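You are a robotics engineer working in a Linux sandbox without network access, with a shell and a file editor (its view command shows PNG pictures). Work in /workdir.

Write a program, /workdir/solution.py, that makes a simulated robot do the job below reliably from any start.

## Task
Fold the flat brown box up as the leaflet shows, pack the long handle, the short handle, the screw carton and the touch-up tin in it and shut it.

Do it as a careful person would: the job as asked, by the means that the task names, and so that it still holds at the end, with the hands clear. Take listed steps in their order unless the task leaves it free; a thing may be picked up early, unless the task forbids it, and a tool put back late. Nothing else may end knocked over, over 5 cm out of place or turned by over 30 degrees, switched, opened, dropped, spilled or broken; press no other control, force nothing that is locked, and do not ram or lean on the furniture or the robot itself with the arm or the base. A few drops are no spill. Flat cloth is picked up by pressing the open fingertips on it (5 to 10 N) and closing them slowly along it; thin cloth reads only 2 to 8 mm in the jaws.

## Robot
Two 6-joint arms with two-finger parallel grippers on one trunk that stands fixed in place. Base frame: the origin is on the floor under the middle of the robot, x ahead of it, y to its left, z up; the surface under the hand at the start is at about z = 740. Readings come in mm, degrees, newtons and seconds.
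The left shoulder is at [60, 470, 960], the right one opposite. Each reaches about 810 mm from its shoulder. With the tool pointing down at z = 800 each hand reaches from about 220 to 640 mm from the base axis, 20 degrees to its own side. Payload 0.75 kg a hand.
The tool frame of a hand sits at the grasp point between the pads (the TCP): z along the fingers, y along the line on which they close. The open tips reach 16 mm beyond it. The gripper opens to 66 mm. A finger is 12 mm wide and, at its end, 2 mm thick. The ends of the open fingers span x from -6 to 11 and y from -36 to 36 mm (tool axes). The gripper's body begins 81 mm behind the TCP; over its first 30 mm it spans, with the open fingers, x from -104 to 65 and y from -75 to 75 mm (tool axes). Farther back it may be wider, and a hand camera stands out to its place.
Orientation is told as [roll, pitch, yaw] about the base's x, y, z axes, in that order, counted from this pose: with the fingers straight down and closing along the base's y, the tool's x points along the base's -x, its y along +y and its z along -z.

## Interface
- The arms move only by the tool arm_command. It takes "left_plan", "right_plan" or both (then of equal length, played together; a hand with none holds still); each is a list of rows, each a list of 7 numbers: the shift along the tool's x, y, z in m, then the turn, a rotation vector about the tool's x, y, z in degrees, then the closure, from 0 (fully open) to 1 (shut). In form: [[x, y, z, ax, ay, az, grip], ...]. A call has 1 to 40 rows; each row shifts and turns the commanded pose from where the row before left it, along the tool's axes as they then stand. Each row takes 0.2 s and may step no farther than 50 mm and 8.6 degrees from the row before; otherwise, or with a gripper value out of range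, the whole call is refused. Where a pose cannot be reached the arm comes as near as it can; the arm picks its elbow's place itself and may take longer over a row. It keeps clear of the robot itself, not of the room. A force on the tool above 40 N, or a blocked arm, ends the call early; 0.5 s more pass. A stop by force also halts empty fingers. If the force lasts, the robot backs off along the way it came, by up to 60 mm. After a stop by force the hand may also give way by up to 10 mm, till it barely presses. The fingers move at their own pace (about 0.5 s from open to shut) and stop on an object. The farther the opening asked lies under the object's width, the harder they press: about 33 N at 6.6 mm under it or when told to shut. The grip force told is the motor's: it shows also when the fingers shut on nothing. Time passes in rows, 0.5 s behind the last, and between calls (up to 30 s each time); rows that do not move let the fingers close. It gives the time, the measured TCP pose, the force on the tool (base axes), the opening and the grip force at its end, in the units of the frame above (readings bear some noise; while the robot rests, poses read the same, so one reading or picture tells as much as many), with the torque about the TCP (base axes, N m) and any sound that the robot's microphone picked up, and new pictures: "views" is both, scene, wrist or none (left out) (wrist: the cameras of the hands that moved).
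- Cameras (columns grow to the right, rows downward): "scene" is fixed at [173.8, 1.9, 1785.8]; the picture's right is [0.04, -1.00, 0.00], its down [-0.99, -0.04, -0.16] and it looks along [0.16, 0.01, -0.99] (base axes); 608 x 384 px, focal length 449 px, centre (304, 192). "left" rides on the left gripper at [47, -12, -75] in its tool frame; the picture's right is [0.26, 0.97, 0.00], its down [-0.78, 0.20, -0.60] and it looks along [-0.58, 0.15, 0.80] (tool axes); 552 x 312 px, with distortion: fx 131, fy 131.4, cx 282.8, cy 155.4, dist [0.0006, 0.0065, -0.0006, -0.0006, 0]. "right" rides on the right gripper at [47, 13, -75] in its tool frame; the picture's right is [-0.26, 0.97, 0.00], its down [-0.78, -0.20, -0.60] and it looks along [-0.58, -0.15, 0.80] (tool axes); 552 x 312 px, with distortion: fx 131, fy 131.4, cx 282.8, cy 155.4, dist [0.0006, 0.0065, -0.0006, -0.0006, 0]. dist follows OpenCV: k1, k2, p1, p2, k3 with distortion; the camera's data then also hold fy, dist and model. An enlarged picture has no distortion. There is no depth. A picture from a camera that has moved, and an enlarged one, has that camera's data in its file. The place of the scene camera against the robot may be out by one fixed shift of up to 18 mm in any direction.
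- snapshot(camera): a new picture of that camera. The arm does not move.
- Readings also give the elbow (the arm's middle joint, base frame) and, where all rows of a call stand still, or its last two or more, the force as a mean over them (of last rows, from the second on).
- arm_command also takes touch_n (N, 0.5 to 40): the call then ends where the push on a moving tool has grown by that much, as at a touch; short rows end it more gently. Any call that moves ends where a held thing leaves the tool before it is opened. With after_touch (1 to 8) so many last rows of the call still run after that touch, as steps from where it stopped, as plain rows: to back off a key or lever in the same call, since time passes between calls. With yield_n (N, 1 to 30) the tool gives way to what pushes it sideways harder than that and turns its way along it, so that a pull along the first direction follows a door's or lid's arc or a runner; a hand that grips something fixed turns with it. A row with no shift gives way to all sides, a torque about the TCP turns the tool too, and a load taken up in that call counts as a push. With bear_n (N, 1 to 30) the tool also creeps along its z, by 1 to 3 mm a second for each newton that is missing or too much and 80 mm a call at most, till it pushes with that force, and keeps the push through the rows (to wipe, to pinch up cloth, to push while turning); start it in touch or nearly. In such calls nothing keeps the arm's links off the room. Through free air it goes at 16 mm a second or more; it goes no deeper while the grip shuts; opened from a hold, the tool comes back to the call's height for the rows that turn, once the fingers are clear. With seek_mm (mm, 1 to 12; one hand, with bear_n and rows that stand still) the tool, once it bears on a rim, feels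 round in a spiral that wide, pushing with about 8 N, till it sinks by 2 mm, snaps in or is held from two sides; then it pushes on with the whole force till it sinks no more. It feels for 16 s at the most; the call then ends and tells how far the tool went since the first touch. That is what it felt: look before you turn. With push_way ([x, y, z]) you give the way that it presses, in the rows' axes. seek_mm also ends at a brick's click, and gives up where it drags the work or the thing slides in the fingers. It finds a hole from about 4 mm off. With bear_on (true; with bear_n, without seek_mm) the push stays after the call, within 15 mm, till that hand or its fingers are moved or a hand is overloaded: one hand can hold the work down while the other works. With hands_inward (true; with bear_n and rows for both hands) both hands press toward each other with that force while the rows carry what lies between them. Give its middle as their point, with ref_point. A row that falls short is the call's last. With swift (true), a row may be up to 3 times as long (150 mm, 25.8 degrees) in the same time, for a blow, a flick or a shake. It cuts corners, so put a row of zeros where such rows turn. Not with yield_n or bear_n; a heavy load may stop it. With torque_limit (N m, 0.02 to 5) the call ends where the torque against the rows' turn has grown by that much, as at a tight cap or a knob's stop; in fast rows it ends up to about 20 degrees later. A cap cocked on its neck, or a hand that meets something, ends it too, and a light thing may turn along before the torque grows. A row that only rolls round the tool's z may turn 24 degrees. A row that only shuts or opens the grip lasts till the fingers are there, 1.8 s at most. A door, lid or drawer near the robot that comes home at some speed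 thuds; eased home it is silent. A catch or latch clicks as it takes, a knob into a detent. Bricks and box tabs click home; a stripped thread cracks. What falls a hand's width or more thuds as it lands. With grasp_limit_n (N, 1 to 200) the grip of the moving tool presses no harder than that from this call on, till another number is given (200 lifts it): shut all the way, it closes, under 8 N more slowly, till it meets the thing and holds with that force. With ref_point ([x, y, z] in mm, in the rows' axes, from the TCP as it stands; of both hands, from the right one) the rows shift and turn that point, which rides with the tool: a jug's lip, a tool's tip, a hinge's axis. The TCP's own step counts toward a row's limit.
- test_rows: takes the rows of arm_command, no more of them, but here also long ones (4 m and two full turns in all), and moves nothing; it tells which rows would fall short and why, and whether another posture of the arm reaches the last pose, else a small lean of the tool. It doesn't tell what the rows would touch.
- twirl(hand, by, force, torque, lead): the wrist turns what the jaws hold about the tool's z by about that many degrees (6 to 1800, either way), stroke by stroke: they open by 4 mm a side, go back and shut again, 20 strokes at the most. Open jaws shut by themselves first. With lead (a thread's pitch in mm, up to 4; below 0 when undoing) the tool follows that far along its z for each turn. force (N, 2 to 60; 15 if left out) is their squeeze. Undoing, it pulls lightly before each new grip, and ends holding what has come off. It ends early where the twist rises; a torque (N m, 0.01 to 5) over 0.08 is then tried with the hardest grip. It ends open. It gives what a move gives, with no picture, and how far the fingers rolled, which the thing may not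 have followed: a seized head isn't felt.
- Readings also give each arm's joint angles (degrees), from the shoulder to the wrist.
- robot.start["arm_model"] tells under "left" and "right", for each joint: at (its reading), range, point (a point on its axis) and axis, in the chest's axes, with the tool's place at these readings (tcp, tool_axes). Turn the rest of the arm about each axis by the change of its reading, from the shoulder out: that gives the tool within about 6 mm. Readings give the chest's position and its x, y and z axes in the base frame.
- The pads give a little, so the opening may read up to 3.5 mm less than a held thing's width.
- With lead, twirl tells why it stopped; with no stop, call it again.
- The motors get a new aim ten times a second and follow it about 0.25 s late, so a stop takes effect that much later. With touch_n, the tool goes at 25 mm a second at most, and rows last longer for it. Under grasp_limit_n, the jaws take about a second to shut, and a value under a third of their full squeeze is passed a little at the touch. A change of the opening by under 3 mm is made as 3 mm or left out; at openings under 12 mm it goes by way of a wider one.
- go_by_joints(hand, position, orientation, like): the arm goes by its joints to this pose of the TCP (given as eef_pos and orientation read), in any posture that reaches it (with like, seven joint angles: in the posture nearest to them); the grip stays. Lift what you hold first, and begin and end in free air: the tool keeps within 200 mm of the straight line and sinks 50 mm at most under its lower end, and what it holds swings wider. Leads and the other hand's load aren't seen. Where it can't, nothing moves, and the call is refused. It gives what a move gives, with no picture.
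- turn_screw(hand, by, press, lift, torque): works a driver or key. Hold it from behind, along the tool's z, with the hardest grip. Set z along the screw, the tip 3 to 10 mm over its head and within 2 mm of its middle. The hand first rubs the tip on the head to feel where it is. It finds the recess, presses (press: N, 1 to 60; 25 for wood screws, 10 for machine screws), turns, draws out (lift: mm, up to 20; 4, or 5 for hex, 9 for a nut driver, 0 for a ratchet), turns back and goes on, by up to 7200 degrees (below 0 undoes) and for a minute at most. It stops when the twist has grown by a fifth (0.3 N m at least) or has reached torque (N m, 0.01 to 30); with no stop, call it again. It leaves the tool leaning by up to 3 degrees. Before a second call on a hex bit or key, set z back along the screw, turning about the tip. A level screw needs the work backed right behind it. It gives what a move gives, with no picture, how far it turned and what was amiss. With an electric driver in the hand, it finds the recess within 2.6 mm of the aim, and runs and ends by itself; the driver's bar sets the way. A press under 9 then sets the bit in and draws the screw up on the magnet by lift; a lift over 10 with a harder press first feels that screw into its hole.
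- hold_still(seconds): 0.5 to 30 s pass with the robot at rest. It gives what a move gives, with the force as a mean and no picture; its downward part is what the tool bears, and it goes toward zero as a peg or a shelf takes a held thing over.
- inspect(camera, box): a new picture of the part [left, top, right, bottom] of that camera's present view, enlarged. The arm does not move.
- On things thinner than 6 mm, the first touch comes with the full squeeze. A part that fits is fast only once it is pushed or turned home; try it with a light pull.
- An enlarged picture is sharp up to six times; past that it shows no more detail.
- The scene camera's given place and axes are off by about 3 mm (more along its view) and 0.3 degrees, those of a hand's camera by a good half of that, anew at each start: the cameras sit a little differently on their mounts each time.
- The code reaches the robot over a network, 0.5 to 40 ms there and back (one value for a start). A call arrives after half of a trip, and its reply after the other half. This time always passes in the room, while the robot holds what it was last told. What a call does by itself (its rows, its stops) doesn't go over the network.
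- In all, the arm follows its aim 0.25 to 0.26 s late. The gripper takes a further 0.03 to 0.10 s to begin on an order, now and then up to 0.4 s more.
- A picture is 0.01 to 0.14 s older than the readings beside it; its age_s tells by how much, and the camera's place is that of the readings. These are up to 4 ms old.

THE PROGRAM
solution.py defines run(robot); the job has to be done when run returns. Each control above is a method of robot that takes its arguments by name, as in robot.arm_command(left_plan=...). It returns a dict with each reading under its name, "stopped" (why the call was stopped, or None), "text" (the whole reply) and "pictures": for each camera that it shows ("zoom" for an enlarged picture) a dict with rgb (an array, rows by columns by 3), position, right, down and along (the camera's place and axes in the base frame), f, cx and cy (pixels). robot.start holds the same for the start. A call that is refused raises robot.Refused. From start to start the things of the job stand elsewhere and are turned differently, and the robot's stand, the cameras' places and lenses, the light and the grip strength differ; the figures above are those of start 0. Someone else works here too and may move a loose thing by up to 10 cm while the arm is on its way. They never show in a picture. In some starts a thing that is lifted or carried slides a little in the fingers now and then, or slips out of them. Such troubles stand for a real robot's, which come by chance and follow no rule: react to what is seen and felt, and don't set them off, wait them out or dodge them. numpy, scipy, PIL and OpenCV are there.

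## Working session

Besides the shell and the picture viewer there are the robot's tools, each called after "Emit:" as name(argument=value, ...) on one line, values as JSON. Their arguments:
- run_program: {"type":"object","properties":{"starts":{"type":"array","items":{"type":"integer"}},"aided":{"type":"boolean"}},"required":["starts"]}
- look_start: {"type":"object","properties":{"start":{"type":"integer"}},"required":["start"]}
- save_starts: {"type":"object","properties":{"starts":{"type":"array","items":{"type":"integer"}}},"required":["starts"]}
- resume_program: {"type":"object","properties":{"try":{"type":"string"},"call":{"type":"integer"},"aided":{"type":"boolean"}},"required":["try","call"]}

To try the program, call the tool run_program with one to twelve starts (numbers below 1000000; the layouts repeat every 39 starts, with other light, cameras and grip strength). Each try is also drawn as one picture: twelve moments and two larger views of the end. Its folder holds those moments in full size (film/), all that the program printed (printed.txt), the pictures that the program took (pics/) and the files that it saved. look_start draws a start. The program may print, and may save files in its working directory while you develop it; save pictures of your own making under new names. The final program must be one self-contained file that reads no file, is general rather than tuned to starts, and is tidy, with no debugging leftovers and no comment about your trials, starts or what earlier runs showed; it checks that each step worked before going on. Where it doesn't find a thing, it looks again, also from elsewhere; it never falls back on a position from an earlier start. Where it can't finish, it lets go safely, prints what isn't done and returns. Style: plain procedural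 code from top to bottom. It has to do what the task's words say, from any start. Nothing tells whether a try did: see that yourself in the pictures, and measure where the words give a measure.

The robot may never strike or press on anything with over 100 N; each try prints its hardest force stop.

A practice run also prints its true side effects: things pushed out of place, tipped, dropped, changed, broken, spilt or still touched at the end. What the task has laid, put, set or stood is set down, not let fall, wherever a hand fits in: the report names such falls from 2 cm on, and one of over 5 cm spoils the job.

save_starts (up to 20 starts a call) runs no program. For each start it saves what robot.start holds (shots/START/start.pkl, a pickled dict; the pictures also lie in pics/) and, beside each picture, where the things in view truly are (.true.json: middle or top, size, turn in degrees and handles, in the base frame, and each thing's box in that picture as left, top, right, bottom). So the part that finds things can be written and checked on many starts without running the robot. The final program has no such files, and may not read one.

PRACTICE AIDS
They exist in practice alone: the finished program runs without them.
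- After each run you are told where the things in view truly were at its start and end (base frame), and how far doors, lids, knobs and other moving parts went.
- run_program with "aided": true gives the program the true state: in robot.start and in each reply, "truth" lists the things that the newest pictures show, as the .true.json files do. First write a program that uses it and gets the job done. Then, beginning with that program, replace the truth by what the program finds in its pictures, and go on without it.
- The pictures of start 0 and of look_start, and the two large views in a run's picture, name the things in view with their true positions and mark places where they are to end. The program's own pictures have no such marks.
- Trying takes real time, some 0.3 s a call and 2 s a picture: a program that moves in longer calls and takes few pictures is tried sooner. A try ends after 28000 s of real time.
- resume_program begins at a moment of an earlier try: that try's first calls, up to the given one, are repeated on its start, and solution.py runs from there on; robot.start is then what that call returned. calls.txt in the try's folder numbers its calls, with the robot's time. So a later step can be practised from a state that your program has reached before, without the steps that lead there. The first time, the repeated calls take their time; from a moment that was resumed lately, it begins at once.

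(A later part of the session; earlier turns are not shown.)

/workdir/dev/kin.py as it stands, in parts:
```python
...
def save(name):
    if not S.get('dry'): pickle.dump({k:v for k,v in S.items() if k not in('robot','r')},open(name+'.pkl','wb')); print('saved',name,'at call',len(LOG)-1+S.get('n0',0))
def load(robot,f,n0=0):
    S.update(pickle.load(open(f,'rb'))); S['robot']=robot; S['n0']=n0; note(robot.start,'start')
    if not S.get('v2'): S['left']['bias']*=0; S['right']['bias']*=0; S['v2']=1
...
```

Emit:
run_program(starts=[155,167,184,200,201,202,203,204], aided=true)

```text
start 155: the program ran to its end; ended at 1088 s after 445 calls; force stops 0; side effects: none; picture: runs/092_start155/film.png
truly, at the start (base frame, mm): flat brown box middle [378.0, 200.0, 741.0], turned 14.0 degrees; long handle middle [440.0, -78.0, 748.0], turned -163.0 degrees; flat brown box inside top [378.0, 201.0, 743.0], turned 14.0 degrees; short handle middle [301.0, -162.0, 748.0], turned -171.0 degrees; screw carton middle [603.0, -135.0, 750.0], turned -174.0 degrees; touch-up tin middle [421.0, -178.0, 751.0], turned 112.0 degrees; flat brown box front wall middle [407.0, 87.0, 741.0], turned to -0.0 degrees (shut 90.0, open 0.0); flat brown box left front ear middle [286.0, 55.0, 741.0], turned to -0.0 degrees (shut 90.0, open 0.0); flat brown box left side middle [256.0, 169.0, 741.0], turned to 0.0 degrees (shut 90.0, open 0.0); flat brown box wall top middle [414.0, 61.0, 741.0], turned to -0.0 degrees (shut 90.0, open 0.0); flat brown box inner wall middle [420.0, 35.0, 741.0], turned to 0.0 degrees (shut 90.0, open 0.0); flat brown box back wall middle [349.0, 312.0, 741.0], turned to -0.0 degrees (shut 90.0, open 0.0); flat brown box left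 back ear middle [228.0, 280.0, 741.0], turned to 0.0 degrees (shut 90.0, open 0.0); flat brown box right front ear middle [529.0, 117.0, 741.0], turned to -0.0 degrees (shut 90.0, open 0.0); flat brown box right side middle [500.0, 231.0, 741.0], turned to 0.0 degrees (shut 90.0, open 0.0); flat brown box right back ear middle [471.0, 342.0, 741.0], turned to 0.0 degrees (shut 90.0, open 0.0)
truly, at the end (base frame, mm): flat brown box middle [410.0, -62.0, 741.0], turned -4.0 degrees; flat brown box inside top [410.0, -60.0, 743.0], turned -4.0 degrees; screw carton middle [389.0, -103.0, 753.0], turned -3.0 degrees; flat brown box wall top middle [404.0, -150.0, 790.0], turned to 83.7 degrees (shut 90.0, open 0.0); flat brown box front wall middle [404.0, -154.0, 766.0], turned to 89.4 degrees (shut 90.0, open 0.0); flat brown box lid flap middle [405.0, -142.0, 769.0], turned to 87.3 degrees (shut 90.0, open 0.0); flat brown box inner wall middle [404.0, -146.0, 767.0], turned to 95.4 degrees (shut 90.0, open 0.0); flat brown box lid middle [411.0, -55.0, 789.0], turned to 92.5 degrees (shut 90.0, open 0.0); flat brown box right lid wing middle [505.0, -65.0, 770.0], turned to 97.9 degrees (shut 90.0, open 0.0); flat brown box right side middle [512.0, -69.0, 766.0], turned to 89.6 degrees (shut 90.0, open 0.0); flat brown box left lid wing middle [315.0, -52.0, 770.0], turned to 92.8 degrees (shut 90.0, open 0.0); flat brown box left side middle [310.0, -55.0, 766.0], turned to 91.5 degrees (shut 90.0, open 0.0); flat brown box back wall middle [416.0, 30.0, 766.0], turned to 87.9 degrees (shut 90.0, open 0.0); flat brown box left back ear middle [342.0, 28.0, 765.0], turned to 95.5 degrees (shut 90.0, open 0.0); leaflet middle [689.0, 146.0, 873.0], turned -103.0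 degrees; flat brown box right back ear middle [491.0, 19.0, 766.0], turned to 94.0 degrees (shut 90.0, open 0.0)
truly, parts that move: flat brown box front wall turns from 90 (shut) to 0 (open) degrees: -0 at the start, -0 to 90.6 on the way, 89.4 at the end; flat brown box left front ear turns from 90 (shut) to 0 (open) degrees: -0 at the start, -27.4 to 153.8 on the way, 89.6 at the end; flat brown box left side turns from 90 (shut) to 0 (open) degrees: 0 at the start, 0 to 148.2 on the way, 91.5 at the end; flat brown box wall top turns from 90 (shut) to 0 (open) degrees: -0 at the start, -0 to 89.2 on the way, 83.7 at the end; flat brown box inner wall turns from 90 (shut) to 0 (open) degrees: 0 at the start, 0 to 110.1 on the way, 95.4 at the end; flat brown box back wall turns from 90 (shut) to 0 (open) degrees: -0 at the start, -0.7 to 90.7 on the way, 87.9 at the end; flat brown box left back ear turns from 90 (shut) to 0 (open) degrees: 0 at the start, -27.7 to 172 on the way, 95.5 at the end; flat brown box right front ear turns from 90 (shut) to 0 (open) degrees: -0 at the start, -22.1 to 149.3 on the way, 89.6 at the end

start 167: the program ran to its end; ended at 1063 s after 435 calls; force stops 0; side effects: none; picture: runs/092_start167/film.png
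truly, at the start (base frame, mm): flat brown box middle [447.0, 151.0, 741.0], turned -12.0 degrees; long handle middle [404.0, -164.0, 748.0], turned -57.0 degrees; flat brown box inside top [447.0, 152.0, 743.0], turned -12.0 degrees; short handle middle [523.0, -286.0, 748.0], turned -79.0 degrees; screw carton middle [547.0, -118.0, 750.0], turned -30.0 degrees; touch-up tin middle [406.0, -336.0, 751.0], turned -86.0 degrees; flat brown box left front ear middle [300.0, 62.0, 741.0], turned to -0.0 degrees (shut 90.0, open 0.0); flat brown box front wall middle [423.0, 37.0, 741.0], turned to -0.0 degrees (shut 90.0, open 0.0); flat brown box left side middle [324.0, 177.0, 741.0], turned to 0.0 degrees (shut 90.0, open 0.0); flat brown box wall top middle [417.0, 11.0, 741.0], turned to -0.0 degrees (shut 90.0, open 0.0); flat brown box inner wall middle [411.0, -16.0, 741.0], turned to 0.0 degrees (shut 90.0, open 0.0); flat brown box left back ear middle [349.0, 290.0, 741.0], turned to 0.0 degrees (shut 90.0, open 0.0); flat brown box right front ear middle [545.0, 9.0, 741.0], turned to -0.0 degrees (shut 90.0, open 0.0); flat brown box back wall middle [471.0, 264.0, 741.0], turned to -0.0 degrees (shut 90.0, open 0.0); flat brown box right side middle [570.0, 124.0, 741.0], turned to 0.0 degrees (shut 90.0, open 0.0); flat brown box right back ear middle [594.0, 237.0, 741.0], turned to 0.0 degrees (shut 90.0, open 0.0)
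truly, at the end (base frame, mm): flat brown box middle [403.0, -58.0, 741.0], turned -2.0 degrees; long handle middle [402.0, -5.0, 751.0], turned 178.0 degrees; flat brown box inside top [403.0, -56.0, 743.0], turned -2.0 degrees; flat brown box wall top middle [400.0, -146.0, 790.0], turned to 88.4 degrees (shut 90.0, open 0.0); flat brown box front wall middle [400.0, -150.0, 766.0], turned to 89.4 degrees (shut 90.0, open 0.0); flat brown box lid flap middle [400.0, -138.0, 769.0], turned to 87.5 degrees (shut 90.0, open 0.0); flat brown box inner wall middle [400.0, -143.0, 766.0], turned to 90.7 degrees (shut 90.0, open 0.0); flat brown box lid middle [403.0, -51.0, 789.0], turned to 92.3 degrees (shut 90.0, open 0.0); flat brown box right lid wing middle [497.0, -57.0, 770.0], turned to 97.8 degrees (shut 90.0, open 0.0); flat brown box left lid wing middle [307.0, -52.0, 770.0], turned to 92.8 degrees (shut 90.0, open 0.0); flat brown box right side middle [504.0, -61.0, 766.0], turned to 89.6 degrees (shut 90.0, open 0.0); flat brown box left side middle [302.0, -55.0, 766.0], turned to 91.4 degrees (shut 90.0, open 0.0); flat brown box back wall middle [405.0, 35.0, 766.0], turned to 88.0 degrees (shut 90.0, open 0.0); flat brown box left back ear middle [331.0, 30.0, 765.0], turned to 96.1 degrees (shut 90.0, open 0.0); flat brown box right back ear middle [480.0, 26.0, 766.0], turned to 94.6 degrees (shut 90.0, open 0.0); leaflet middle [719.0, 88.0, 873.0], turned -98.0 degrees
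truly, parts that move: flat brown box left front ear turns from 90 (shut) to 0 (open) degrees: -0 at the start, -26.5 to 158.7 on the way, 89.6 at the end; flat brown box front wall turns from 90 (shut) to 0 (open) degrees: -0 at the start, -0 to 90.6 on the way, 89.4 at the end; flat brown box left side turns from 90 (shut) to 0 (open) degrees: 0 at the start, 0 to 147.9 on the way, 91.4 at the end; flat brown box wall top turns from 90 (shut) to 0 (open) degrees: -0 at the start, -0 to 97.7 on the way, 88.4 at the end; flat brown box inner wall turns from 90 (shut) to 0 (open) degrees: 0 at the start, 0 to 109.7 on the way, 90.7 at the end; flat brown box left back ear turns from 90 (shut) to 0 (open) degrees: 0 at the start, -26.8 to 172 on the way, 96.1 at the end; flat brown box right front ear turns from 90 (shut) to 0 (open) degrees: -0 at the start, -27.9 to 147.4 on the way, 89.6 at the end; flat brown box back wall turns from 90 (shut) to 0 (open) degrees: -0 at the start, -2.7 to 90.7 on the way, 88 at the end

start 184: the program ran to its end; ended at 1112 s after 454 calls; force stops 0; side effects: none; picture: runs/092_start184/film.png
truly, at the start (base frame, mm): flat brown box middle [407.0, 261.0, 741.0], turned 27.0 degrees; long handle middle [375.0, -19.0, 748.0], turned -51.0 degrees; flat brown box inside top [406.0, 262.0, 743.0], turned 27.0 degrees; short handle middle [509.0, -120.0, 748.0], turned 19.0 degrees; screw carton middle [258.0, -82.0, 750.0], turned -16.0 degrees; touch-up tin middle [359.0, -249.0, 751.0], turned 127.0 degrees; flat brown box back wall middle [354.0, 364.0, 741.0], turned to -0.0 degrees (shut 90.0, open 0.0); flat brown box left side middle [295.0, 203.0, 741.0], turned to 0.0 degrees (shut 90.0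, open 0.0); flat brown box front wall middle [460.0, 158.0, 741.0], turned to -0.0 degrees (shut 90.0, open 0.0); flat brown box right side middle [519.0, 318.0, 741.0], turned to 0.0 degrees (shut 90.0, open 0.0); flat brown box left back ear middle [243.0, 306.0, 741.0], turned to 0.0 degrees (shut 90.0, open 0.0); flat brown box wall top middle [472.0, 133.0, 741.0], turned to -0.0 degrees (shut 90.0, open 0.0); flat brown box right back ear middle [466.0, 420.0, 741.0], turned to 0.0 degrees (shut 90.0, open 0.0); flat brown box left front ear middle [349.0, 99.0, 741.0], turned to -0.0 degrees (shut 90.0, open 0.0); flat brown box inner wall middle [485.0, 109.0, 741.0], turned to 0.0 degrees (shut 90.0, open 0.0); flat brown box right front ear middle [572.0, 214.0, 741.0], turned to -0.0 degrees (shut 90.0, open 0.0)
truly, at the end (base frame, mm): flat brown box middle [402.0, -59.0, 741.0], turned -4.0 degrees; flat brown box inside top [402.0, -58.0, 743.0], turned -4.0 degrees; flat brown box wall top middle [396.0, -148.0, 790.0], turned to 86.0 degrees (shut 90.0, open 0.0); flat brown box front wall middle [396.0, -151.0, 766.0], turned to 89.4 degrees (shut 90.0, open 0.0); flat brown box lid flap middle [396.0, -140.0, 769.0], turned to 87.7 degrees (shut 90.0, open 0.0); flat brown box inner wall middle [396.0, -144.0, 766.0], turned to 93.1 degrees (shut 90.0, open 0.0); flat brown box lid middle [402.0, -53.0, 789.0], turned to 92.1 degrees (shut 90.0, open 0.0); flat brown box right lid wing middle [496.0, -62.0, 771.0], turned to 98.2 degrees (shut 90.0, open 0.0); flat brown box right side middle [503.0, -66.0, 766.0], turned to 89.6 degrees (shut 90.0, open 0.0); flat brown box left lid wing middle [306.0, -49.0, 771.0], turned to 93.1 degrees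 (shut 90.0, open 0.0); flat brown box left side middle [301.0, -52.0, 766.0], turned to 91.5 degrees (shut 90.0, open 0.0); flat brown box back wall middle [408.0, 33.0, 766.0], turned to 88.0 degrees (shut 90.0, open 0.0); flat brown box left back ear middle [334.0, 31.0, 765.0], turned to 96.3 degrees (shut 90.0, open 0.0); flat brown box right back ear middle [482.0, 21.0, 766.0], turned to 94.6 degrees (shut 90.0, open 0.0); leaflet middle [712.0, 163.0, 873.0], turned -99.0 degrees; packed carton middle [765.0, -252.0, 890.0], turned -95.0 degrees
truly, parts that move: flat brown box back wall turns from 90 (shut) to 0 (open) degrees: -0 at the start, -6.1 to 90.7 on the way, 88 at the end; flat brown box left side turns from 90 (shut) to 0 (open) degrees: 0 at the start, 0 to 148.8 on the way, 91.5 at the end; flat brown box front wall turns from 90 (shut) to 0 (open) degrees: -0 at the start, -0 to 90.6 on the way, 89.4 at the end; flat brown box right side turns from 90 (shut) to 0 (open) degrees: 0 at the start, 0 to 145.3 on the way, 89.6 at the end; flat brown box left back ear turns from 90 (shut) to 0 (open) degrees: 0 at the start, -28.7 to 172 on the way, 96.3 at the end; flat brown box wall top turns from 90 (shut) to 0 (open) degrees: -0 at the start, -0 to 97.3 on the way, 86 at the end; flat brown box right back ear turns from 90 (shut) to 0 (open) degrees: 0 at the start, -19.9 to 172 on the way, 94.6 at the end; flat brown box left front ear turns from 90 (shut) to 0 (open) degrees: -0 at the start, -28.5 to 155.9 on the way, 89.6 at the end

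start 200: the program ran to its end; ended at 1089 s after 455 calls; force stops 0; side effects: none; picture: runs/092_start200/film.png
truly, at the start (base frame, mm): flat brown box middle [387.0, 150.0, 741.0], turned -11.0 degrees; long handle middle [363.0, -80.0, 748.0], turned 174.0 degrees; flat brown box inside top [388.0, 152.0, 743.0], turned -11.0 degrees; short handle middle [400.0, -178.0, 748.0], turned -88.0 degrees; screw carton middle [573.0, -2.0, 750.0], turned -25.0 degrees; touch-up tin middle [546.0, -143.0, 751.0], turned 180.0 degrees; flat brown box back wall middle [409.0, 264.0, 741.0], turned to -0.0 degrees (shut 90.0, open 0.0); flat brown box left side middle [264.0, 174.0, 741.0], turned to 0.0 degrees (shut 90.0, open 0.0); flat brown box left back ear middle [285.0, 287.0, 741.0], turned to 0.0 degrees (shut 90.0, open 0.0); flat brown box inner wall middle [356.0, -17.0, 741.0], turned to 0.0 degrees (shut 90.0, open 0.0); flat brown box right side middle [511.0, 127.0, 741.0], turned to 0.0 degrees (shut 90.0, open 0.0); flat brown box front wall middle [366.0, 37.0, 741.0], turned to -0.0 degrees (shut 90.0, open 0.0); flat brown box wall top middle [361.0, 10.0, 741.0], turned to -0.0 degrees (shut 90.0, open 0.0); flat brown box right back ear middle [532.0, 241.0, 741.0], turned to 0.0 degrees (shut 90.0, open 0.0); flat brown box lid middle [429.0, 373.0, 741.0], turned to 0.0 degrees (shut 90.0, open 0.0); flat brown box left front ear middle [242.0, 58.0, 741.0], turned to -0.0 degrees (shut 90.0, open 0.0)
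truly, at the end (base frame, mm): flat brown box middle [394.0, -67.0, 741.0], turned -3.0 degrees; flat brown box inside top [394.0, -65.0, 743.0], turned -3.0 degrees; flat brown box wall top middle [389.0, -155.0, 790.0], turned to 82.6 degrees (shut 90.0, open 0.0); flat brown box front wall middle [389.0, -158.0, 766.0], turned to 89.5 degrees (shut 90.0, open 0.0); flat brown box lid flap middle [390.0, -147.0, 769.0], turned to 87.6 degrees (shut 90.0, open 0.0); flat brown box inner wall middle [390.0, -151.0, 767.0], turned to 96.5 degrees (shut 90.0, open 0.0); flat brown box lid middle [395.0, -60.0, 789.0], turned to 92.1 degrees (shut 90.0, open 0.0); flat brown box right lid wing middle [489.0, -68.0, 771.0], turned to 98.0 degrees (shut 90.0, open 0.0); flat brown box right side middle [496.0, -72.0, 766.0], turned to 89.6 degrees (shut 90.0, open 0.0); flat brown box left lid wing middle [299.0, -58.0, 771.0], turned to 93.2 degrees (shut 90.0, open 0.0); flat brown box left side middle [293.0, -61.0, 766.0], turned to 91.5 degrees (shut 90.0, open 0.0); flat brown box back wall middle [399.0, 26.0, 766.0], turned to 88.0 degrees (shut 90.0, open 0.0); flat brown box left back ear middle [325.0, 22.0, 765.0], turned to 96.6 degrees (shut 90.0, open 0.0); flat brown box right back ear middle [473.0, 15.0, 766.0], turned to 94.6 degrees (shut 90.0, open 0.0); packed carton middle [815.0, -302.0, 890.0], turned -95.0 degrees
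truly, parts that move: flat brown box back wall turns from 90 (shut) to 0 (open) degrees: -0 at the start, -0 to 90.7 on the way, 88 at the end; flat brown box left side turns from 90 (shut) to 0 (open) degrees: 0 at the start, 0 to 146.8 on the way, 91.5 at the end; flat brown box left back ear turns from 90 (shut) to 0 (open) degrees: 0 at the start, -23.9 to 172 on the way, 96.6 at the end; flat brown box inner wall turns from 90 (shut) to 0 (open) degrees: 0 at the start, 0 to 110.9 on the way, 96.5 at the end; flat brown box right side turns from 90 (shut) to 0 (open) degrees: 0 at the start, 0 to 146.1 on the way, 89.6 at the end; flat brown box front wall turns from 90 (shut) to 0 (open) degrees: -0 at the start, -0 to 90.6 on the way, 89.5 at the end; flat brown box wall top turns from 90 (shut) to 0 (open) degrees: -0 at the start, -0 to 85.6 on the way, 82.6 at the end; flat brown box right back ear turns from 90 (shut) to 0 (open) degrees: 0 at the start, -22 to 172 on the way, 94.6 at the end

start 201: the program ran to its end; ended at 974 s after 403 calls; force stops 0; side effects: none; picture: runs/092_start201/film.png
truly, at the start (base frame, mm): flat brown box middle [332.0, 63.0, 741.0], turned 15.0 degrees; long handle middle [454.0, -336.0, 748.0], turned -175.0 degrees; flat brown box inside top [332.0, 65.0, 743.0], turned 15.0 degrees; short handle middle [312.0, -359.0, 748.0], turned 129.0 degrees; screw carton middle [453.0, -228.0, 750.0], turned 65.0 degrees; touch-up tin middle [385.0, -239.0, 751.0], turned 27.0 degrees; flat brown box front wall middle [362.0, -49.0, 741.0], turned to -0.0 degrees (shut 90.0, open 0.0); flat brown box left side middle [211.0, 30.0, 741.0], turned to 0.0 degrees (shut 90.0, open 0.0); flat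 brown box left front ear middle [242.0, -83.0, 741.0], turned to -0.0 degrees (shut 90.0, open 0.0); flat brown box wall top middle [370.0, -75.0, 741.0], turned to -0.0 degrees (shut 90.0, open 0.0); flat brown box inner wall middle [377.0, -101.0, 741.0], turned to -0.0 degrees (shut 90.0, open 0.0); flat brown box back wall middle [302.0, 175.0, 741.0], turned to -0.0 degrees (shut 90.0, open 0.0); flat brown box left back ear middle [181.0, 141.0, 741.0], turned to 0.0 degrees (shut 90.0, open 0.0); flat brown box right side middle [453.0, 96.0, 741.0], turned to 0.0 degrees (shut 90.0, open 0.0); flat brown box right front ear middle [484.0, -18.0, 741.0], turned to -0.0 degrees (shut 90.0, open 0.0); flat brown box right back ear middle [423.0, 207.0, 741.0], turned to 0.0 degrees (shut 90.0, open 0.0)
truly, at the end (base frame, mm): flat brown box middle [403.0, -58.0, 741.0], turned -4.0 degrees; flat brown box inside top [403.0, -56.0, 743.0], turned -4.0 degrees; screw carton middle [380.0, -103.0, 753.0], turned 176.0 degrees; flat brown box wall top middle [397.0, -146.0, 790.0], turned to 84.2 degrees (shut 90.0, open 0.0); flat brown box front wall middle [397.0, -150.0, 766.0], turned to 89.4 degrees (shut 90.0, open 0.0); flat brown box inner wall middle [397.0, -143.0, 767.0], turned to 94.9 degrees (shut 90.0, open 0.0); flat brown box lid flap middle [398.0, -138.0, 768.0], turned to 87.3 degrees (shut 90.0, open 0.0); flat brown box right front ear middle [469.0, -151.0, 766.0], turned to 89.6 degrees (shut 90.0, open 0.0); flat brown box lid middle [404.0, -51.0, 789.0], turned to 92.5 degrees (shut 90.0, open 0.0); flat brown box right lid wing middle [498.0, -61.0, 770.0], turned to 97.6 degrees (shut 90.0, open 0.0); flat brown box right side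 middle [505.0, -65.0, 766.0], turned to 89.6 degrees (shut 90.0, open 0.0); flat brown box left lid wing middle [307.0, -48.0, 770.0], turned to 92.4 degrees (shut 90.0, open 0.0); flat brown box left side middle [302.0, -51.0, 766.0], turned to 91.5 degrees (shut 90.0, open 0.0); flat brown box back wall middle [409.0, 34.0, 766.0], turned to 88.0 degrees (shut 90.0, open 0.0); flat brown box left back ear middle [335.0, 32.0, 765.0], turned to 95.7 degrees (shut 90.0, open 0.0); flat brown box right back ear middle [484.0, 23.0, 766.0], turned to 94.2 degrees (shut 90.0, open 0.0)
truly, parts that move: flat brown box front wall turns from 90 (shut) to 0 (open) degrees: -0 at the start, -0 to 90.6 on the way, 89.4 at the end; flat brown box left side turns from 90 (shut) to 0 (open) degrees: 0 at the start, 0 to 148.7 on the way, 91.5 at the end; flat brown box left front ear turns from 90 (shut) to 0 (open) degrees: -0 at the start, -27.9 to 159.1 on the way, 89.6 at the end; flat brown box wall top turns from 90 (shut) to 0 (open) degrees: -0 at the start, -0 to 88.4 on the way, 84.2 at the end; flat brown box inner wall turns from 90 (shut) to 0 (open) degrees: -0 at the start, -0 to 110.9 on the way, 94.9 at the end; flat brown box back wall turns from 90 (shut) to 0 (open) degrees: -0 at the start, -1.6 to 90.7 on the way, 88 at the end; flat brown box left back ear turns from 90 (shut) to 0 (open) degrees: 0 at the start, -28 to 172 on the way, 95.7 at the end; flat brown box right side turns from 90 (shut) to 0 (open) degrees: 0 at the start, 0 to 145.6 on the way, 89.6 at the end

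start 202: the program ran to its end; ended at 1076 s after 448 calls; force stops 0; side effects: none; picture: runs/092_start202/film.png
truly, at the start (base frame, mm): flat brown box middle [451.0, 159.0, 741.0], turned 31.0 degrees; long handle middle [353.0, -78.0, 748.0], turned 16.0 degrees; flat brown box inside top [450.0, 160.0, 743.0], turned 31.0 degrees; short handle middle [385.0, -224.0, 748.0], turned -72.0 degrees; screw carton middle [520.0, -193.0, 750.0], turned -7.0 degrees; touch-up tin middle [473.0, -95.0, 751.0], turned -73.0 degrees; flat brown box left side middle [343.0, 94.0, 741.0], turned to 0.0 degrees (shut 90.0, open 0.0); flat brown box left back ear middle [284.0, 192.0, 741.0], turned to 0.0 degrees (shut 90.0, open 0.0); flat brown box left front ear middle [404.0, -7.0, 741.0], turned to -0.0 degrees (shut 90.0, open 0.0); flat brown box left lid wing middle [233.0, 295.0, 741.0], turned to 0.0 degrees (shut 90.0, open 0.0); packed carton middle [815.0, -252.0, 890.0], turned -95.0 degrees; flat brown box back wall middle [391.0, 258.0, 741.0], turned to -0.0 degrees (shut 90.0, open 0.0); flat brown box front wall middle [511.0, 60.0, 741.0], turned to -0.0 degrees (shut 90.0, open 0.0); flat brown box lid middle [334.0, 352.0, 741.0], turned to 0.0 degrees (shut 90.0, open 0.0); packed carton middle [815.0, -260.0, 790.0], turned -86.0 degrees; flat brown box inner wall middle [539.0, 13.0, 741.0], turned to 0.0 degrees (shut 90.0, open 0.0)
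truly, at the end (base frame, mm): flat brown box middle [393.0, -78.0, 741.0], turned -6.0 degrees; flat brown box inside top [393.0, -76.0, 743.0], turned -6.0 degrees; flat brown box wall top middle [384.0, -166.0, 790.0], turned to 81.4 degrees (shut 90.0, open 0.0); flat brown box front wall middle [384.0, -169.0, 766.0], turned to 89.5 degrees (shut 90.0, open 0.0); flat brown box lid flap middle [385.0, -158.0, 769.0], turned to 87.5 degrees (shut 90.0, open 0.0); flat brown box inner wall middle [384.0, -162.0, 767.0], turned to 97.7 degrees (shut 90.0, open 0.0); flat brown box lid middle [393.0, -71.0, 789.0], turned to 92.3 degrees (shut 90.0, open 0.0); flat brown box right lid wing middle [487.0, -84.0, 771.0], turned to 98.0 degrees (shut 90.0, open 0.0); flat brown box right side middle [494.0, -88.0, 766.0], turned to 89.6 degrees (shut 90.0, open 0.0); flat brown box left lid wing middle [298.0, -65.0, 770.0], turned to 93.4 degrees (shut 90.0, open 0.0); flat brown box left side middle [292.0, -68.0, 766.0], turned to 91.6 degrees (shut 90.0, open 0.0); flat brown box back wall middle [402.0, 14.0, 766.0], turned to 87.9 degrees (shut 90.0, open 0.0); flat brown box left back ear middle [328.0, 15.0, 765.0], turned to 95.7 degrees (shut 90.0, open 0.0); flat brown box right back ear middle [476.0, 1.0, 766.0], turned to 94.0 degrees (shut 90.0, open 0.0); leaflet middle [766.0, 284.0, 873.0], turned -83.0 degrees; packed carton middle [815.0, -252.0, 890.0], turned -95.0 degrees
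truly, parts that move: flat brown box left side turns from 90 (shut) to 0 (open) degrees: 0 at the start, 0 to 149 on the way, 91.6 at the end; flat brown box left back ear turns from 90 (shut) to 0 (open) degrees: 0 at the start, -29.2 to 172 on the way, 95.7 at the end; flat brown box left front ear turns from 90 (shut) to 0 (open) degrees: -0 at the start, -28.9 to 156.6 on the way, 89.6 at the end; flat brown box left lid wing turns from 90 (shut) to 0 (open) degrees: 0 at the start, 0 to 172 on the way, 93.4 at the end; flat brown box back wall turns from 90 (shut) to 0 (open) degrees: -0 at the start, -2.2 to 90.7 on the way, 87.9 at the end; flat brown box front wall turns from 90 (shut) to 0 (open) degrees: -0 at the start, -0 to 90.6 on the way, 89.5 at the end; flat brown box lid turns from 90 (shut) to 0 (open) degrees: 0 at the start, -2.1 to 92.3 on the way, 92.3 at the end; flat brown box inner wall turns from 90 (shut) to 0 (open) degrees: 0 at the start, 0 to 111.6 on the way, 97.7 at the end

start 203: the program ran to its end; ended at 1111 s after 459 calls; force stops 0; side effects: none; picture: runs/092_start203/film.png
truly, at the start (base frame, mm): flat brown box middle [405.0, 210.0, 741.0], turned 26.0 degrees; long handle middle [368.0, -108.0, 748.0], turned -139.0 degrees; flat brown box inside top [404.0, 212.0, 743.0], turned 26.0 degrees; short handle middle [391.0, -306.0, 748.0], turned -168.0 degrees; screw carton middle [545.0, -50.0, 750.0], turned 141.0 degrees; touch-up tin middle [659.0, -137.0, 751.0], turned -151.0 degrees; flat brown box left side middle [292.0, 155.0, 741.0], turned to 0.0 degrees (shut 90.0, open 0.0); flat brown box left back ear middle [242.0, 259.0, 741.0], turned to 0.0 degrees (shut 90.0,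 open 0.0); flat brown box left front ear middle [343.0, 50.0, 741.0], turned to -0.0 degrees (shut 90.0, open 0.0); flat brown box back wall middle [354.0, 314.0, 741.0], turned to -0.0 degrees (shut 90.0, open 0.0); flat brown box front wall middle [455.0, 106.0, 741.0], turned to -0.0 degrees (shut 90.0, open 0.0); flat brown box wall top middle [467.0, 81.0, 741.0], turned to -0.0 degrees (shut 90.0, open 0.0); flat brown box inner wall middle [479.0, 57.0, 741.0], turned to -0.0 degrees (shut 90.0, open 0.0); flat brown box left lid wing middle [200.0, 366.0, 741.0], turned to 0.0 degrees (shut 90.0, open 0.0); flat brown box right side middle [518.0, 265.0, 741.0], turned to 0.0 degrees (shut 90.0, open 0.0); flat brown box lid middle [306.0, 414.0, 741.0], turned to -0.0 degrees (shut 90.0, open 0.0)
truly, at the end (base frame, mm): flat brown box middle [398.0, -58.0, 741.0], turned -2.0 degrees; long handle middle [401.0, -3.0, 751.0], turned 178.0 degrees; flat brown box inside top [399.0, -56.0, 743.0], turned -2.0 degrees; touch-up tin middle [453.0, -83.0, 754.0], turned -158.0 degrees; flat brown box wall top middle [395.0, -147.0, 790.0], turned to 85.6 degrees (shut 90.0, open 0.0); flat brown box front wall middle [395.0, -150.0, 766.0], turned to 89.4 degrees (shut 90.0, open 0.0); flat brown box lid flap middle [395.0, -139.0, 768.0], turned to 87.4 degrees (shut 90.0, open 0.0); flat brown box inner wall middle [395.0, -143.0, 766.0], turned to 93.5 degrees (shut 90.0, open 0.0); flat brown box lid middle [399.0, -52.0, 789.0], turned to 92.4 degrees (shut 90.0, open 0.0); flat brown box right lid wing middle [493.0, -58.0, 770.0], turned to 98.0 degrees (shut 90.0, open 0.0); flat brown box right side middle [500.0, -62.0, 766.0], turned to 89.6 degrees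 (shut 90.0, open 0.0); flat brown box left lid wing middle [303.0, -51.0, 770.0], turned to 92.9 degrees (shut 90.0, open 0.0); flat brown box left side middle [298.0, -54.0, 766.0], turned to 91.5 degrees (shut 90.0, open 0.0); flat brown box back wall middle [402.0, 34.0, 766.0], turned to 88.1 degrees (shut 90.0, open 0.0); flat brown box left back ear middle [328.0, 30.0, 765.0], turned to 96.6 degrees (shut 90.0, open 0.0); flat brown box right back ear middle [476.0, 25.0, 766.0], turned to 95.0 degrees (shut 90.0, open 0.0)
truly, parts that move: flat brown box left side turns from 90 (shut) to 0 (open) degrees: 0 at the start, 0 to 147.7 on the way, 91.5 at the end; flat brown box left back ear turns from 90 (shut) to 0 (open) degrees: 0 at the start, -26.6 to 172 on the way, 96.6 at the end; flat brown box left front ear turns from 90 (shut) to 0 (open) degrees: -0 at the start, -26.3 to 159 on the way, 89.6 at the end; flat brown box back wall turns from 90 (shut) to 0 (open) degrees: -0 at the start, -5.1 to 90.8 on the way, 88.1 at the end; flat brown box front wall turns from 90 (shut) to 0 (open) degrees: -0 at the start, -0 to 90.6 on the way, 89.4 at the end; flat brown box wall top turns from 90 (shut) to 0 (open) degrees: -0 at the start, -0 to 97.3 on the way, 85.6 at the end; flat brown box inner wall turns from 90 (shut) to 0 (open) degrees: -0 at the start, -0 to 110.2 on the way, 93.5 at the end; flat brown box left lid wing turns from 90 (shut) to 0 (open) degrees: 0 at the start, -0.1 to 172 on the way, 92.9 at the end

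start 204: the program ran to its end; ended at 1177 s after 496 calls; force stops 1, the hardest at 40 N; side effects: none; picture: runs/092_start204/film.png
truly, at the start (base frame, mm): flat brown box middle [471.0, 275.0, 741.0], turned 35.0 degrees; long handle middle [373.0, -47.0, 748.0], turned -12.0 degrees; flat brown box inside top [470.0, 277.0, 743.0], turned 35.0 degrees; short handle middle [352.0, -220.0, 748.0], turned 117.0 degrees; screw carton middle [547.0, -28.0, 750.0], turned -130.0 degrees; touch-up tin middle [628.0, -207.0, 751.0], turned 72.0 degrees; flat brown box left side middle [369.0, 202.0, 741.0], turned to 0.0 degrees (shut 90.0, open 0.0); flat brown box left back ear middle [302.0, 296.0, 741.0], turned to 0.0 degrees (shut 90.0, open 0.0); flat brown box left front ear middle [437.0, 107.0, 741.0], turned to -0.0 degrees (shut 90.0, open 0.0); flat brown box back wall middle [404.0, 369.0, 741.0], turned to -0.0 degrees (shut 90.0, open 0.0); flat brown box front wall middle [539.0, 181.0, 741.0], turned to -0.0 degrees (shut 90.0, open 0.0); flat brown box wall top middle [554.0, 159.0, 741.0], turned to -0.0 degrees (shut 90.0, open 0.0); flat brown box left lid wing middle [244.0, 395.0, 741.0], turned to 0.0 degrees (shut 90.0, open 0.0); flat brown box inner wall middle [570.0, 137.0, 741.0], turned to -0.0 degrees (shut 90.0, open 0.0); flat brown box lid middle [340.0, 459.0, 741.0], turned to -0.0 degrees (shut 90.0, open 0.0); flat brown box right side middle [574.0, 348.0, 741.0], turned to 0.0 degrees (shut 90.0, open 0.0)
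truly, at the end (base frame, mm): flat brown box middle [416.0, -64.0, 741.0], turned -3.0 degrees; flat brown box inside top [416.0, -62.0, 743.0], turned -3.0 degrees; flat brown box wall top middle [411.0, -152.0, 790.0], turned to 81.2 degrees (shut 90.0, open 0.0); flat brown box front wall middle [411.0, -156.0, 766.0], turned to 89.5 degrees (shut 90.0, open 0.0); flat brown box lid flap middle [412.0, -144.0, 769.0], turned to 87.5 degrees (shut 90.0, open 0.0); flat brown box inner wall middle [412.0, -149.0, 767.0], turned to 97.8 degrees (shut 90.0, open 0.0); flat brown box lid middle [416.0, -57.0, 789.0], turned to 92.3 degrees (shut 90.0, open 0.0); flat brown box right lid wing middle [510.0, -65.0, 771.0], turned to 98.0 degrees (shut 90.0, open 0.0); flat brown box left lid wing middle [320.0, -56.0, 770.0], turned to 93.2 degrees (shut 90.0, open 0.0); flat brown box right side middle [517.0, -69.0, 766.0], turned to 89.6 degrees (shut 90.0, open 0.0); flat brown box left side middle [315.0, -59.0, 766.0], turned to 91.5 degrees (shut 90.0, open 0.0); flat brown box back wall middle [421.0, 28.0, 766.0], turned to 88.0 degrees (shut 90.0, open 0.0); flat brown box left back ear middle [346.0, 25.0, 765.0], turned to 96.2 degrees (shut 90.0, open 0.0); flat brown box right back ear middle [495.0, 18.0, 766.0], turned to 94.5 degrees (shut 90.0, open 0.0); leaflet middle [801.0, 247.0, 873.0], turned -81.0 degrees
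truly, parts that move: flat brown box left side turns from 90 (shut) to 0 (open) degrees: 0 at the start, 0 to 147.7 on the way, 91.5 at the end; flat brown box left back ear turns from 90 (shut) to 0 (open) degrees: 0 at the start, -26.4 to 172 on the way, 96.2 at the end; flat brown box left front ear turns from 90 (shut) to 0 (open) degrees: -0 at the start, -26.1 to 157.1 on the way, 89.6 at the end; flat brown box back wall turns from 90 (shut) to 0 (open) degrees: -0 at the start, -2.9 to 90.8 on the way, 88 at the end; flat brown box front wall turns from 90 (shut) to 0 (open) degrees: -0 at the start, -0 to 90.6 on the way, 89.5 at the end; flat brown box wall top turns from 90 (shut) to 0 (open) degrees: -0 at the start, -0 to 86.3 on the way, 81.2 at the end; flat brown box left lid wing turns from 90 (shut) to 0 (open) degrees: 0 at the start, -0.1 to 172 on the way, 93.2 at the end; flat brown box inner wall turns from 90 (shut) to 0 (open) degrees: -0 at the start, -0 to 111 on the way, 97.8 at the end
```

```bash
cd /workdir; grep '^#!' runs/092_*/out.txt | grep -v roll_front | grep -v tuck_flap | grep -v pinch_back| cut -c1-260; ls runs/092_start200 | tr '\n' ' '; du -sh runs/092_start200; grep '^# ' runs/092_start200/out.txt | tail -24 | cut -c1-150
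```

```text
runs/092_start155/out.txt:#! The box is folded, packed and shut.
runs/092_start167/out.txt:#! The box is folded, packed and shut.
runs/092_start184/out.txt:#! Moving the screw carton: the jaws did not close on the screw carton
runs/092_start184/out.txt:#! The box is folded, packed and shut.
runs/092_start200/out.txt:#! The box is folded, packed and shut.
runs/092_start201/out.txt:#! The box is folded, packed and shut.
runs/092_start202/out.txt:#! The box is folded, packed and shut.
runs/092_start203/out.txt:#! 39 pick_up  l[4 182 245]e[-1 1 -0]F[3 -1 1]g66 R[-167 -279 59]e[-0 0 -2]F[2 2 1]g0  stopped in row 3 (right hand): the held thing left the tool; the commanded pose is now the measured one
runs/092_start203/out.txt:#! Moving the long handle: stopped in row 3 (right hand): the held thing left the tool; the commanded pose is now the measured one
runs/092_start203/out.txt:#! The box is folded, packed and shut.
runs/092_start204/out.txt:#! 134 slide_blank  L[-48 237 21]e[-3 -0 1]F[-4 3 8]g0 R[-38 -114 19]e[-1 -3 -1]F[2 2 3]g0  stopped in row 4 (right hand): the force on the tool passed its limit at 40 N (the readings are from after the stop); the commanded pose is no
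runs/092_start204/out.txt:#! slide_blank: stopped in row 4 (right hand): the force on the tool passed its limit at 40 N (the readings are from after the stop); the commanded pose is now the measured one
runs/092_start204/out.txt:#! Moving the touch-up tin: the jaws did not close on the touch-up tin
runs/092_start204/out.txt:#! The box is folded, packed and shut.
calls.txt ck109.pkl ck113.pkl ck121.pkl ck135.pkl ck143.pkl ck157.pkl ck167.pkl ck177.pkl ck187.pkl ck197.pkl ck205.pkl ck213.pkl ck240.pkl ck247.pkl ck255.pkl ck263.pkl ck269.pkl ck27.pkl ck277.pkl ck291.pkl ck299.pkl ck313.pkl ck32.pkl ck320.pkl ck332.pkl ck339.pkl ck344.pkl ck363.pkl ck382.pkl ck402.pkl ck421.pkl ck426.pkl ck437.pkl ck455.pkl ck78.pkl ck86.pkl data.pkl film film.png out.txt pics printed.txt solution.py 210M	runs/092_start200
# 313 look_at_box 2s [398.8 -54.0 -1.2] err[6.4 4.5 1.1] T84/77 fW98/99 sure 0.97
# 320 look_at_box 2s [397.2 -54.0 -1.5] err[0.5 4.5 -0.1]  sure 0.98
# 332 look_at_box 2s [400.8 -56.0 -2.1] err[1.2 3.3 -0.2] P67/68 sure 0.97
# 339 look_at_box 2s [400.2 -54.5 -2.1] err[1.2 3.6 -0.1] T85/79 sure 0.98
# 344 survey 7s long [408 -270]err[7 6 1] short[288 -255]err[6 5 1] screw[410 -218]err[6 8 1] touch[516 -223]err[6 7 0] edge230
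# 348 look_at_part 2s long [408 -270]err[7 6 1]
# 355 glance_at_box 1s [-0.8 -0.2 -0.1] err[3.1 3.4 0.4] sure 0.99
# 358 glance_at_box 1s [-0.8 0.0 -0.2] err[3.1 3.6 0.4] sure 0.99
# 363 look_at_box 2s [400.0 -53.8 -2.2] err[0.9 4.3 -0.2] T85/78 sure 0.97
# 367 look_at_part 2s short[288 -256]err[6 4 0]
# 374 glance_at_box 1s [-1.0 -0.2 -0.1] err[2.7 4.1 0.3] sure 0.99
# 377 glance_at_box 1s [-0.5 0.0 -0.1] err[3.1 4.4 0.4] sure 0.99
# 382 look_at_box 2s [400.0 -53.2 -2.2] err[1.0 4.5 -0.1] T85/78 sure 0.99
# 386 look_at_part 2s screw[410 -218]err[6 7 1]
# 394 glance_at_box 1s [-0.5 -0.2 -0.1] err[3.1 4.3 0.4] sure 0.99
# 397 glance_at_box 1s [-0.8 0.0 -0.1] err[2.9 4.5 0.4] sure 0.99
# 402 look_at_box 2s [398.5 -59.2 -2.2] err[0.8 4.2 -0.2] T85/78 sure 0.99
# 406 look_at_part 0s touch[518 -222]err[8 8 0]
# 413 glance_at_box 1s [-0.5 0.0 -0.1] err[3.0 4.3 0.3] sure 1.00
# 416 glance_at_box 1s [-0.5 0.0 -0.1] err[3.0 4.3 0.3] sure 1.00
# 421 look_at_box 2s [398.5 -59.0 -2.2] err[0.8 4.5 -0.2] T85/78 sure 1.00
# 426 survey 7s  edge230
# 437 look_at_box 3s [397.8 -60.5 -2.5] err[1.3 6.6 -0.2] T84/78 B2/22 L-1/0 sure 0.99
# 455 look_at_box 3s [398.2 -63.2 -2.5] err[3.8 51.0 -3.0] B88/87 L92/91 P88/88 fW98/89 sure 1.00
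```

```bash
cd /workdir; grep -n -B14 -A8 '^#! 134' runs/092_start204/out.txt | cut -c1-200; python3 - <<'EOF'
import pickle,numpy as np
from PIL import Image
D=pickle.load(open('runs/092_start200/data.pkl','rb'))
d=[x for x in D if x['n']==421][0]
print([s[0]['rgb'].shape for s in d['shots']])
ims=[Image.fromarray(s[0]['rgb']) for s in d['shots']]
W=sum(i.width for i in ims);H=max(i.height for i in ims)
o=Image.new('RGB',(W,H));x=0
for i in ims: o.paste(i,(x,0));x+=i.width
o.save('/tmp/a.png')
EOF
```

```text
94-# 118 look_at_box 1s [415.2 34.4 0.4] err[-3.4 1.6 0.3] nS16/22 sure 1.00
95-119 fold_over  L[109 32 30]e[-1 2 1]F[-1 2 3]g0 R[-123 36 30]e[-0 -1 1]F[1 2 4]g66 
96-120 fold_over  L[108 32 21]e[-2 2 1]F[3 -0 25]g0 R[-115 36 22]e[1 -0 1]F[-7 -15 2]g66 
97-121 fold_over  L[108 32 21]e[-2 2 1]F[9 0 26]g0 R[-102 34 42]e[3 -0 3]F[0 17 -3]g66 nS=45
98-122 fold_over  L[109 32 21]e[-1 2 1]F[4 2 25]g0 R[-86 30 55]e[3 -1 4]F[2 14 -4]g66 nS=68
99-123 fold_over  L[109 32 21]e[-1 2 1]F[7 -2 25]g0 R[-62 28 53]e[2 -2 -2]F[4 11 -1]g66 nS=101
100-124 fold_over  L[109 32 22]e[-1 2 1]F[-5 4 23]g0 R[-50 28 52]e[-1 -1 1]F[3 9 -2]g66 nS=134
101-125 fold_over  L[112 34 21]e[2 3 1]F[1 -0 21]g0 R[-45 36 51]e[-4 7 17]F[-14 -16 22]g66 nS=143 nbe=-11 nfe=-11
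102-126 fold_over  L[112 34 21]e[2 3 1]F[-4 4 22]g0 R[-44 36 48]e[-2 6 15]F[-5 -1 23]g65 nS=148 nbe=-26 nfe=-26
103-127 fold_over  l[112 34 22]e[2 3 1]F[-4 4 24]g0 R[-73 29 56]e[1 -1 2]F[-7 -9 2]g66 nS=84 nbe=-10 nfe=-10
104-128 fold_over  L[112 33 92]e[2 2 1]F[2 -1 -5]g0 R[-92 28 115]e[1 -1 1]F[-0 -1 -5]g66 
105-129 stand_back  L[-3 231 238]e[-0 0 -0]F[8 -3 -0]g66 R[-5 -175 236]e[1 -2 -2]F[9 6 -1]g66 
106-# 132 look_at_box 1s [418.7 38.7 -1.3] err[-7.7 1.9 -0.1] nS84/88 nfe-10/-8 nbe-10/-9 sure 1.00
107-133 slide_blank  L[-47 237 29]e[-2 -0 1]F[2 -0 3]g0 R[-38 -112 30]e[-1 -1 2]F[2 1 3]g21 
108:#! 134 slide_blank  L[-48 237 21]e[-3 -0 1]F[-4 3 8]g0 R[-38 -114 19]e[-1 -3 -1]F[2 2 3]g0  stopped in row 4 (right hand): the force on the tool passed its limit at 40 N (the readings are from aft
109-#! slide_blank: stopped in row 4 (right hand): the force on the tool passed its limit at 40 N (the readings are from after the stop); the commanded pose is now the measured one
110-135 let_go  L[-48 237 21]e[-0 -0 0]F[-2 2 3]g0 r[-38 -114 19]e[0 0 0]F[1 1 1]g0 
111-136 let_go  l[-48 237 21]e[-0 0 0]F[-2 3 2]g0 R[-38 -114 19]e[0 -0 -0]F[1 1 1]g0 
112-137 let_go  L[-48 237 21]e[0 -0 0]F[-2 1 2]g0 r[-38 -114 19]e[0 -0 -0]F[2 1 2]g0 
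113-138 let_go  l[-48 237 21]e[0 -0 0]F[-1 1 3]g0 R[-38 -114 19]e[-0 -0 -0]F[0 0 2]g0 
114-139 let_go  L[-49 238 48]e[-1 1 -3]F[-1 0 -6]g0 r[-38 -114 19]e[-0 -0 0]F[0 1 2]g0 
115-140 let_go  l[-49 237 50]e[-0 0 -2]F[-1 -0 -6]g0 R[-38 -113 47]e[-0 0 -2]F[3 3 -5]g0 
116-141 let_go  L[-49 238 79]e[-1 1 -3]F[-0 -0 -6]g0 r[-38 -113 48]e[-0 1 -2]F[1 3 -4]g0 
[(384, 608, 3), (315, 552, 3), (315, 552, 3)]
```

View /tmp/a.png

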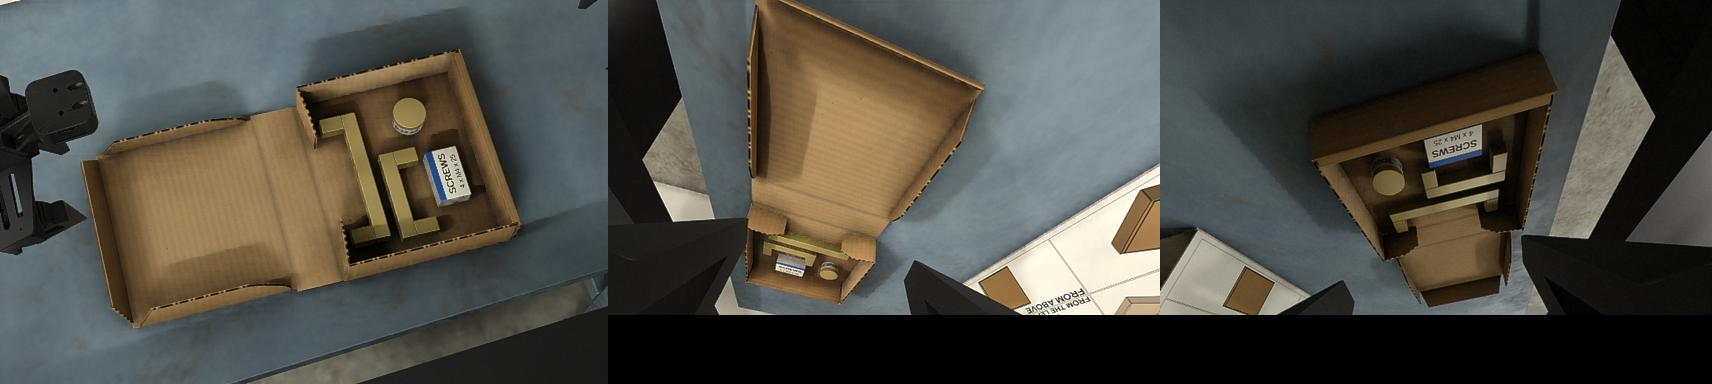

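```bash
cd /workdir; cat > /tmp/y.py <<'EOF'
import pickle,numpy as np,cv2,glob,sys
from PIL import Image
rows=[]
for r in sorted(glob.glob('runs/092_*'))[:8]:
    D=pickle.load(open(r+'/data.pkl','rb'))
    i=[k for k,x in enumerate(D) if x['kind']=='survey'][-1]
    d=D[i-1]
    ims=[]
    for s in d['shots'][::2]:
        rgb=cv2.GaussianBlur(s[0]['rgb'].astype(np.float32),(0,0),1)
        y=(rgb[...,1]-(rgb[...,0]+rgb[...,2])/2)/(rgb.sum(-1)+15)
        w=(rgb[...,0]-rgb[...,2])/(rgb.sum(-1)+15)
        gr=(rgb[...,1]-rgb[...,0])/(rgb[...,0]+rgb[...,1]+10)
        card=w>np.percentile(w,90)-.08
        print(r[-3:],'%.3f %.3f'%(np.median(y[card]),np.median(gr[card])),end=' | ')
        for v in (y-np.median(y[card]),):
            ims.append(cv2.resize(cv2.applyColorMap(np.clip(v/.06*255+60,0,255).astype(np.uint8),cv2.COLORMAP_JET)[...,::-1],(456,288)))
    print()
    rows.append(np.hstack(ims))
o=np.vstack([np.hstack(rows[i:i+2]) for i in range(0,8,2)])
Image.fromarray(o).save('/tmp/a.png')
EOF
python3 /tmp/y.py
```

```text
155 0.014 -0.100 | 155 0.017 -0.110 | 
167 0.012 -0.103 | 167 0.028 -0.060 | 
184 0.014 -0.102 | 184 0.016 -0.124 | 
200 0.017 -0.104 | 200 0.015 -0.137 | 
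201 0.022 -0.073 | 201 -0.003 -0.177 | 
202 0.004 -0.141 | 202 0.002 -0.159 | 
203 0.016 -0.120 | 203 0.011 -0.136 | 
204 0.002 -0.131 | 204 0.001 -0.148 | 
```

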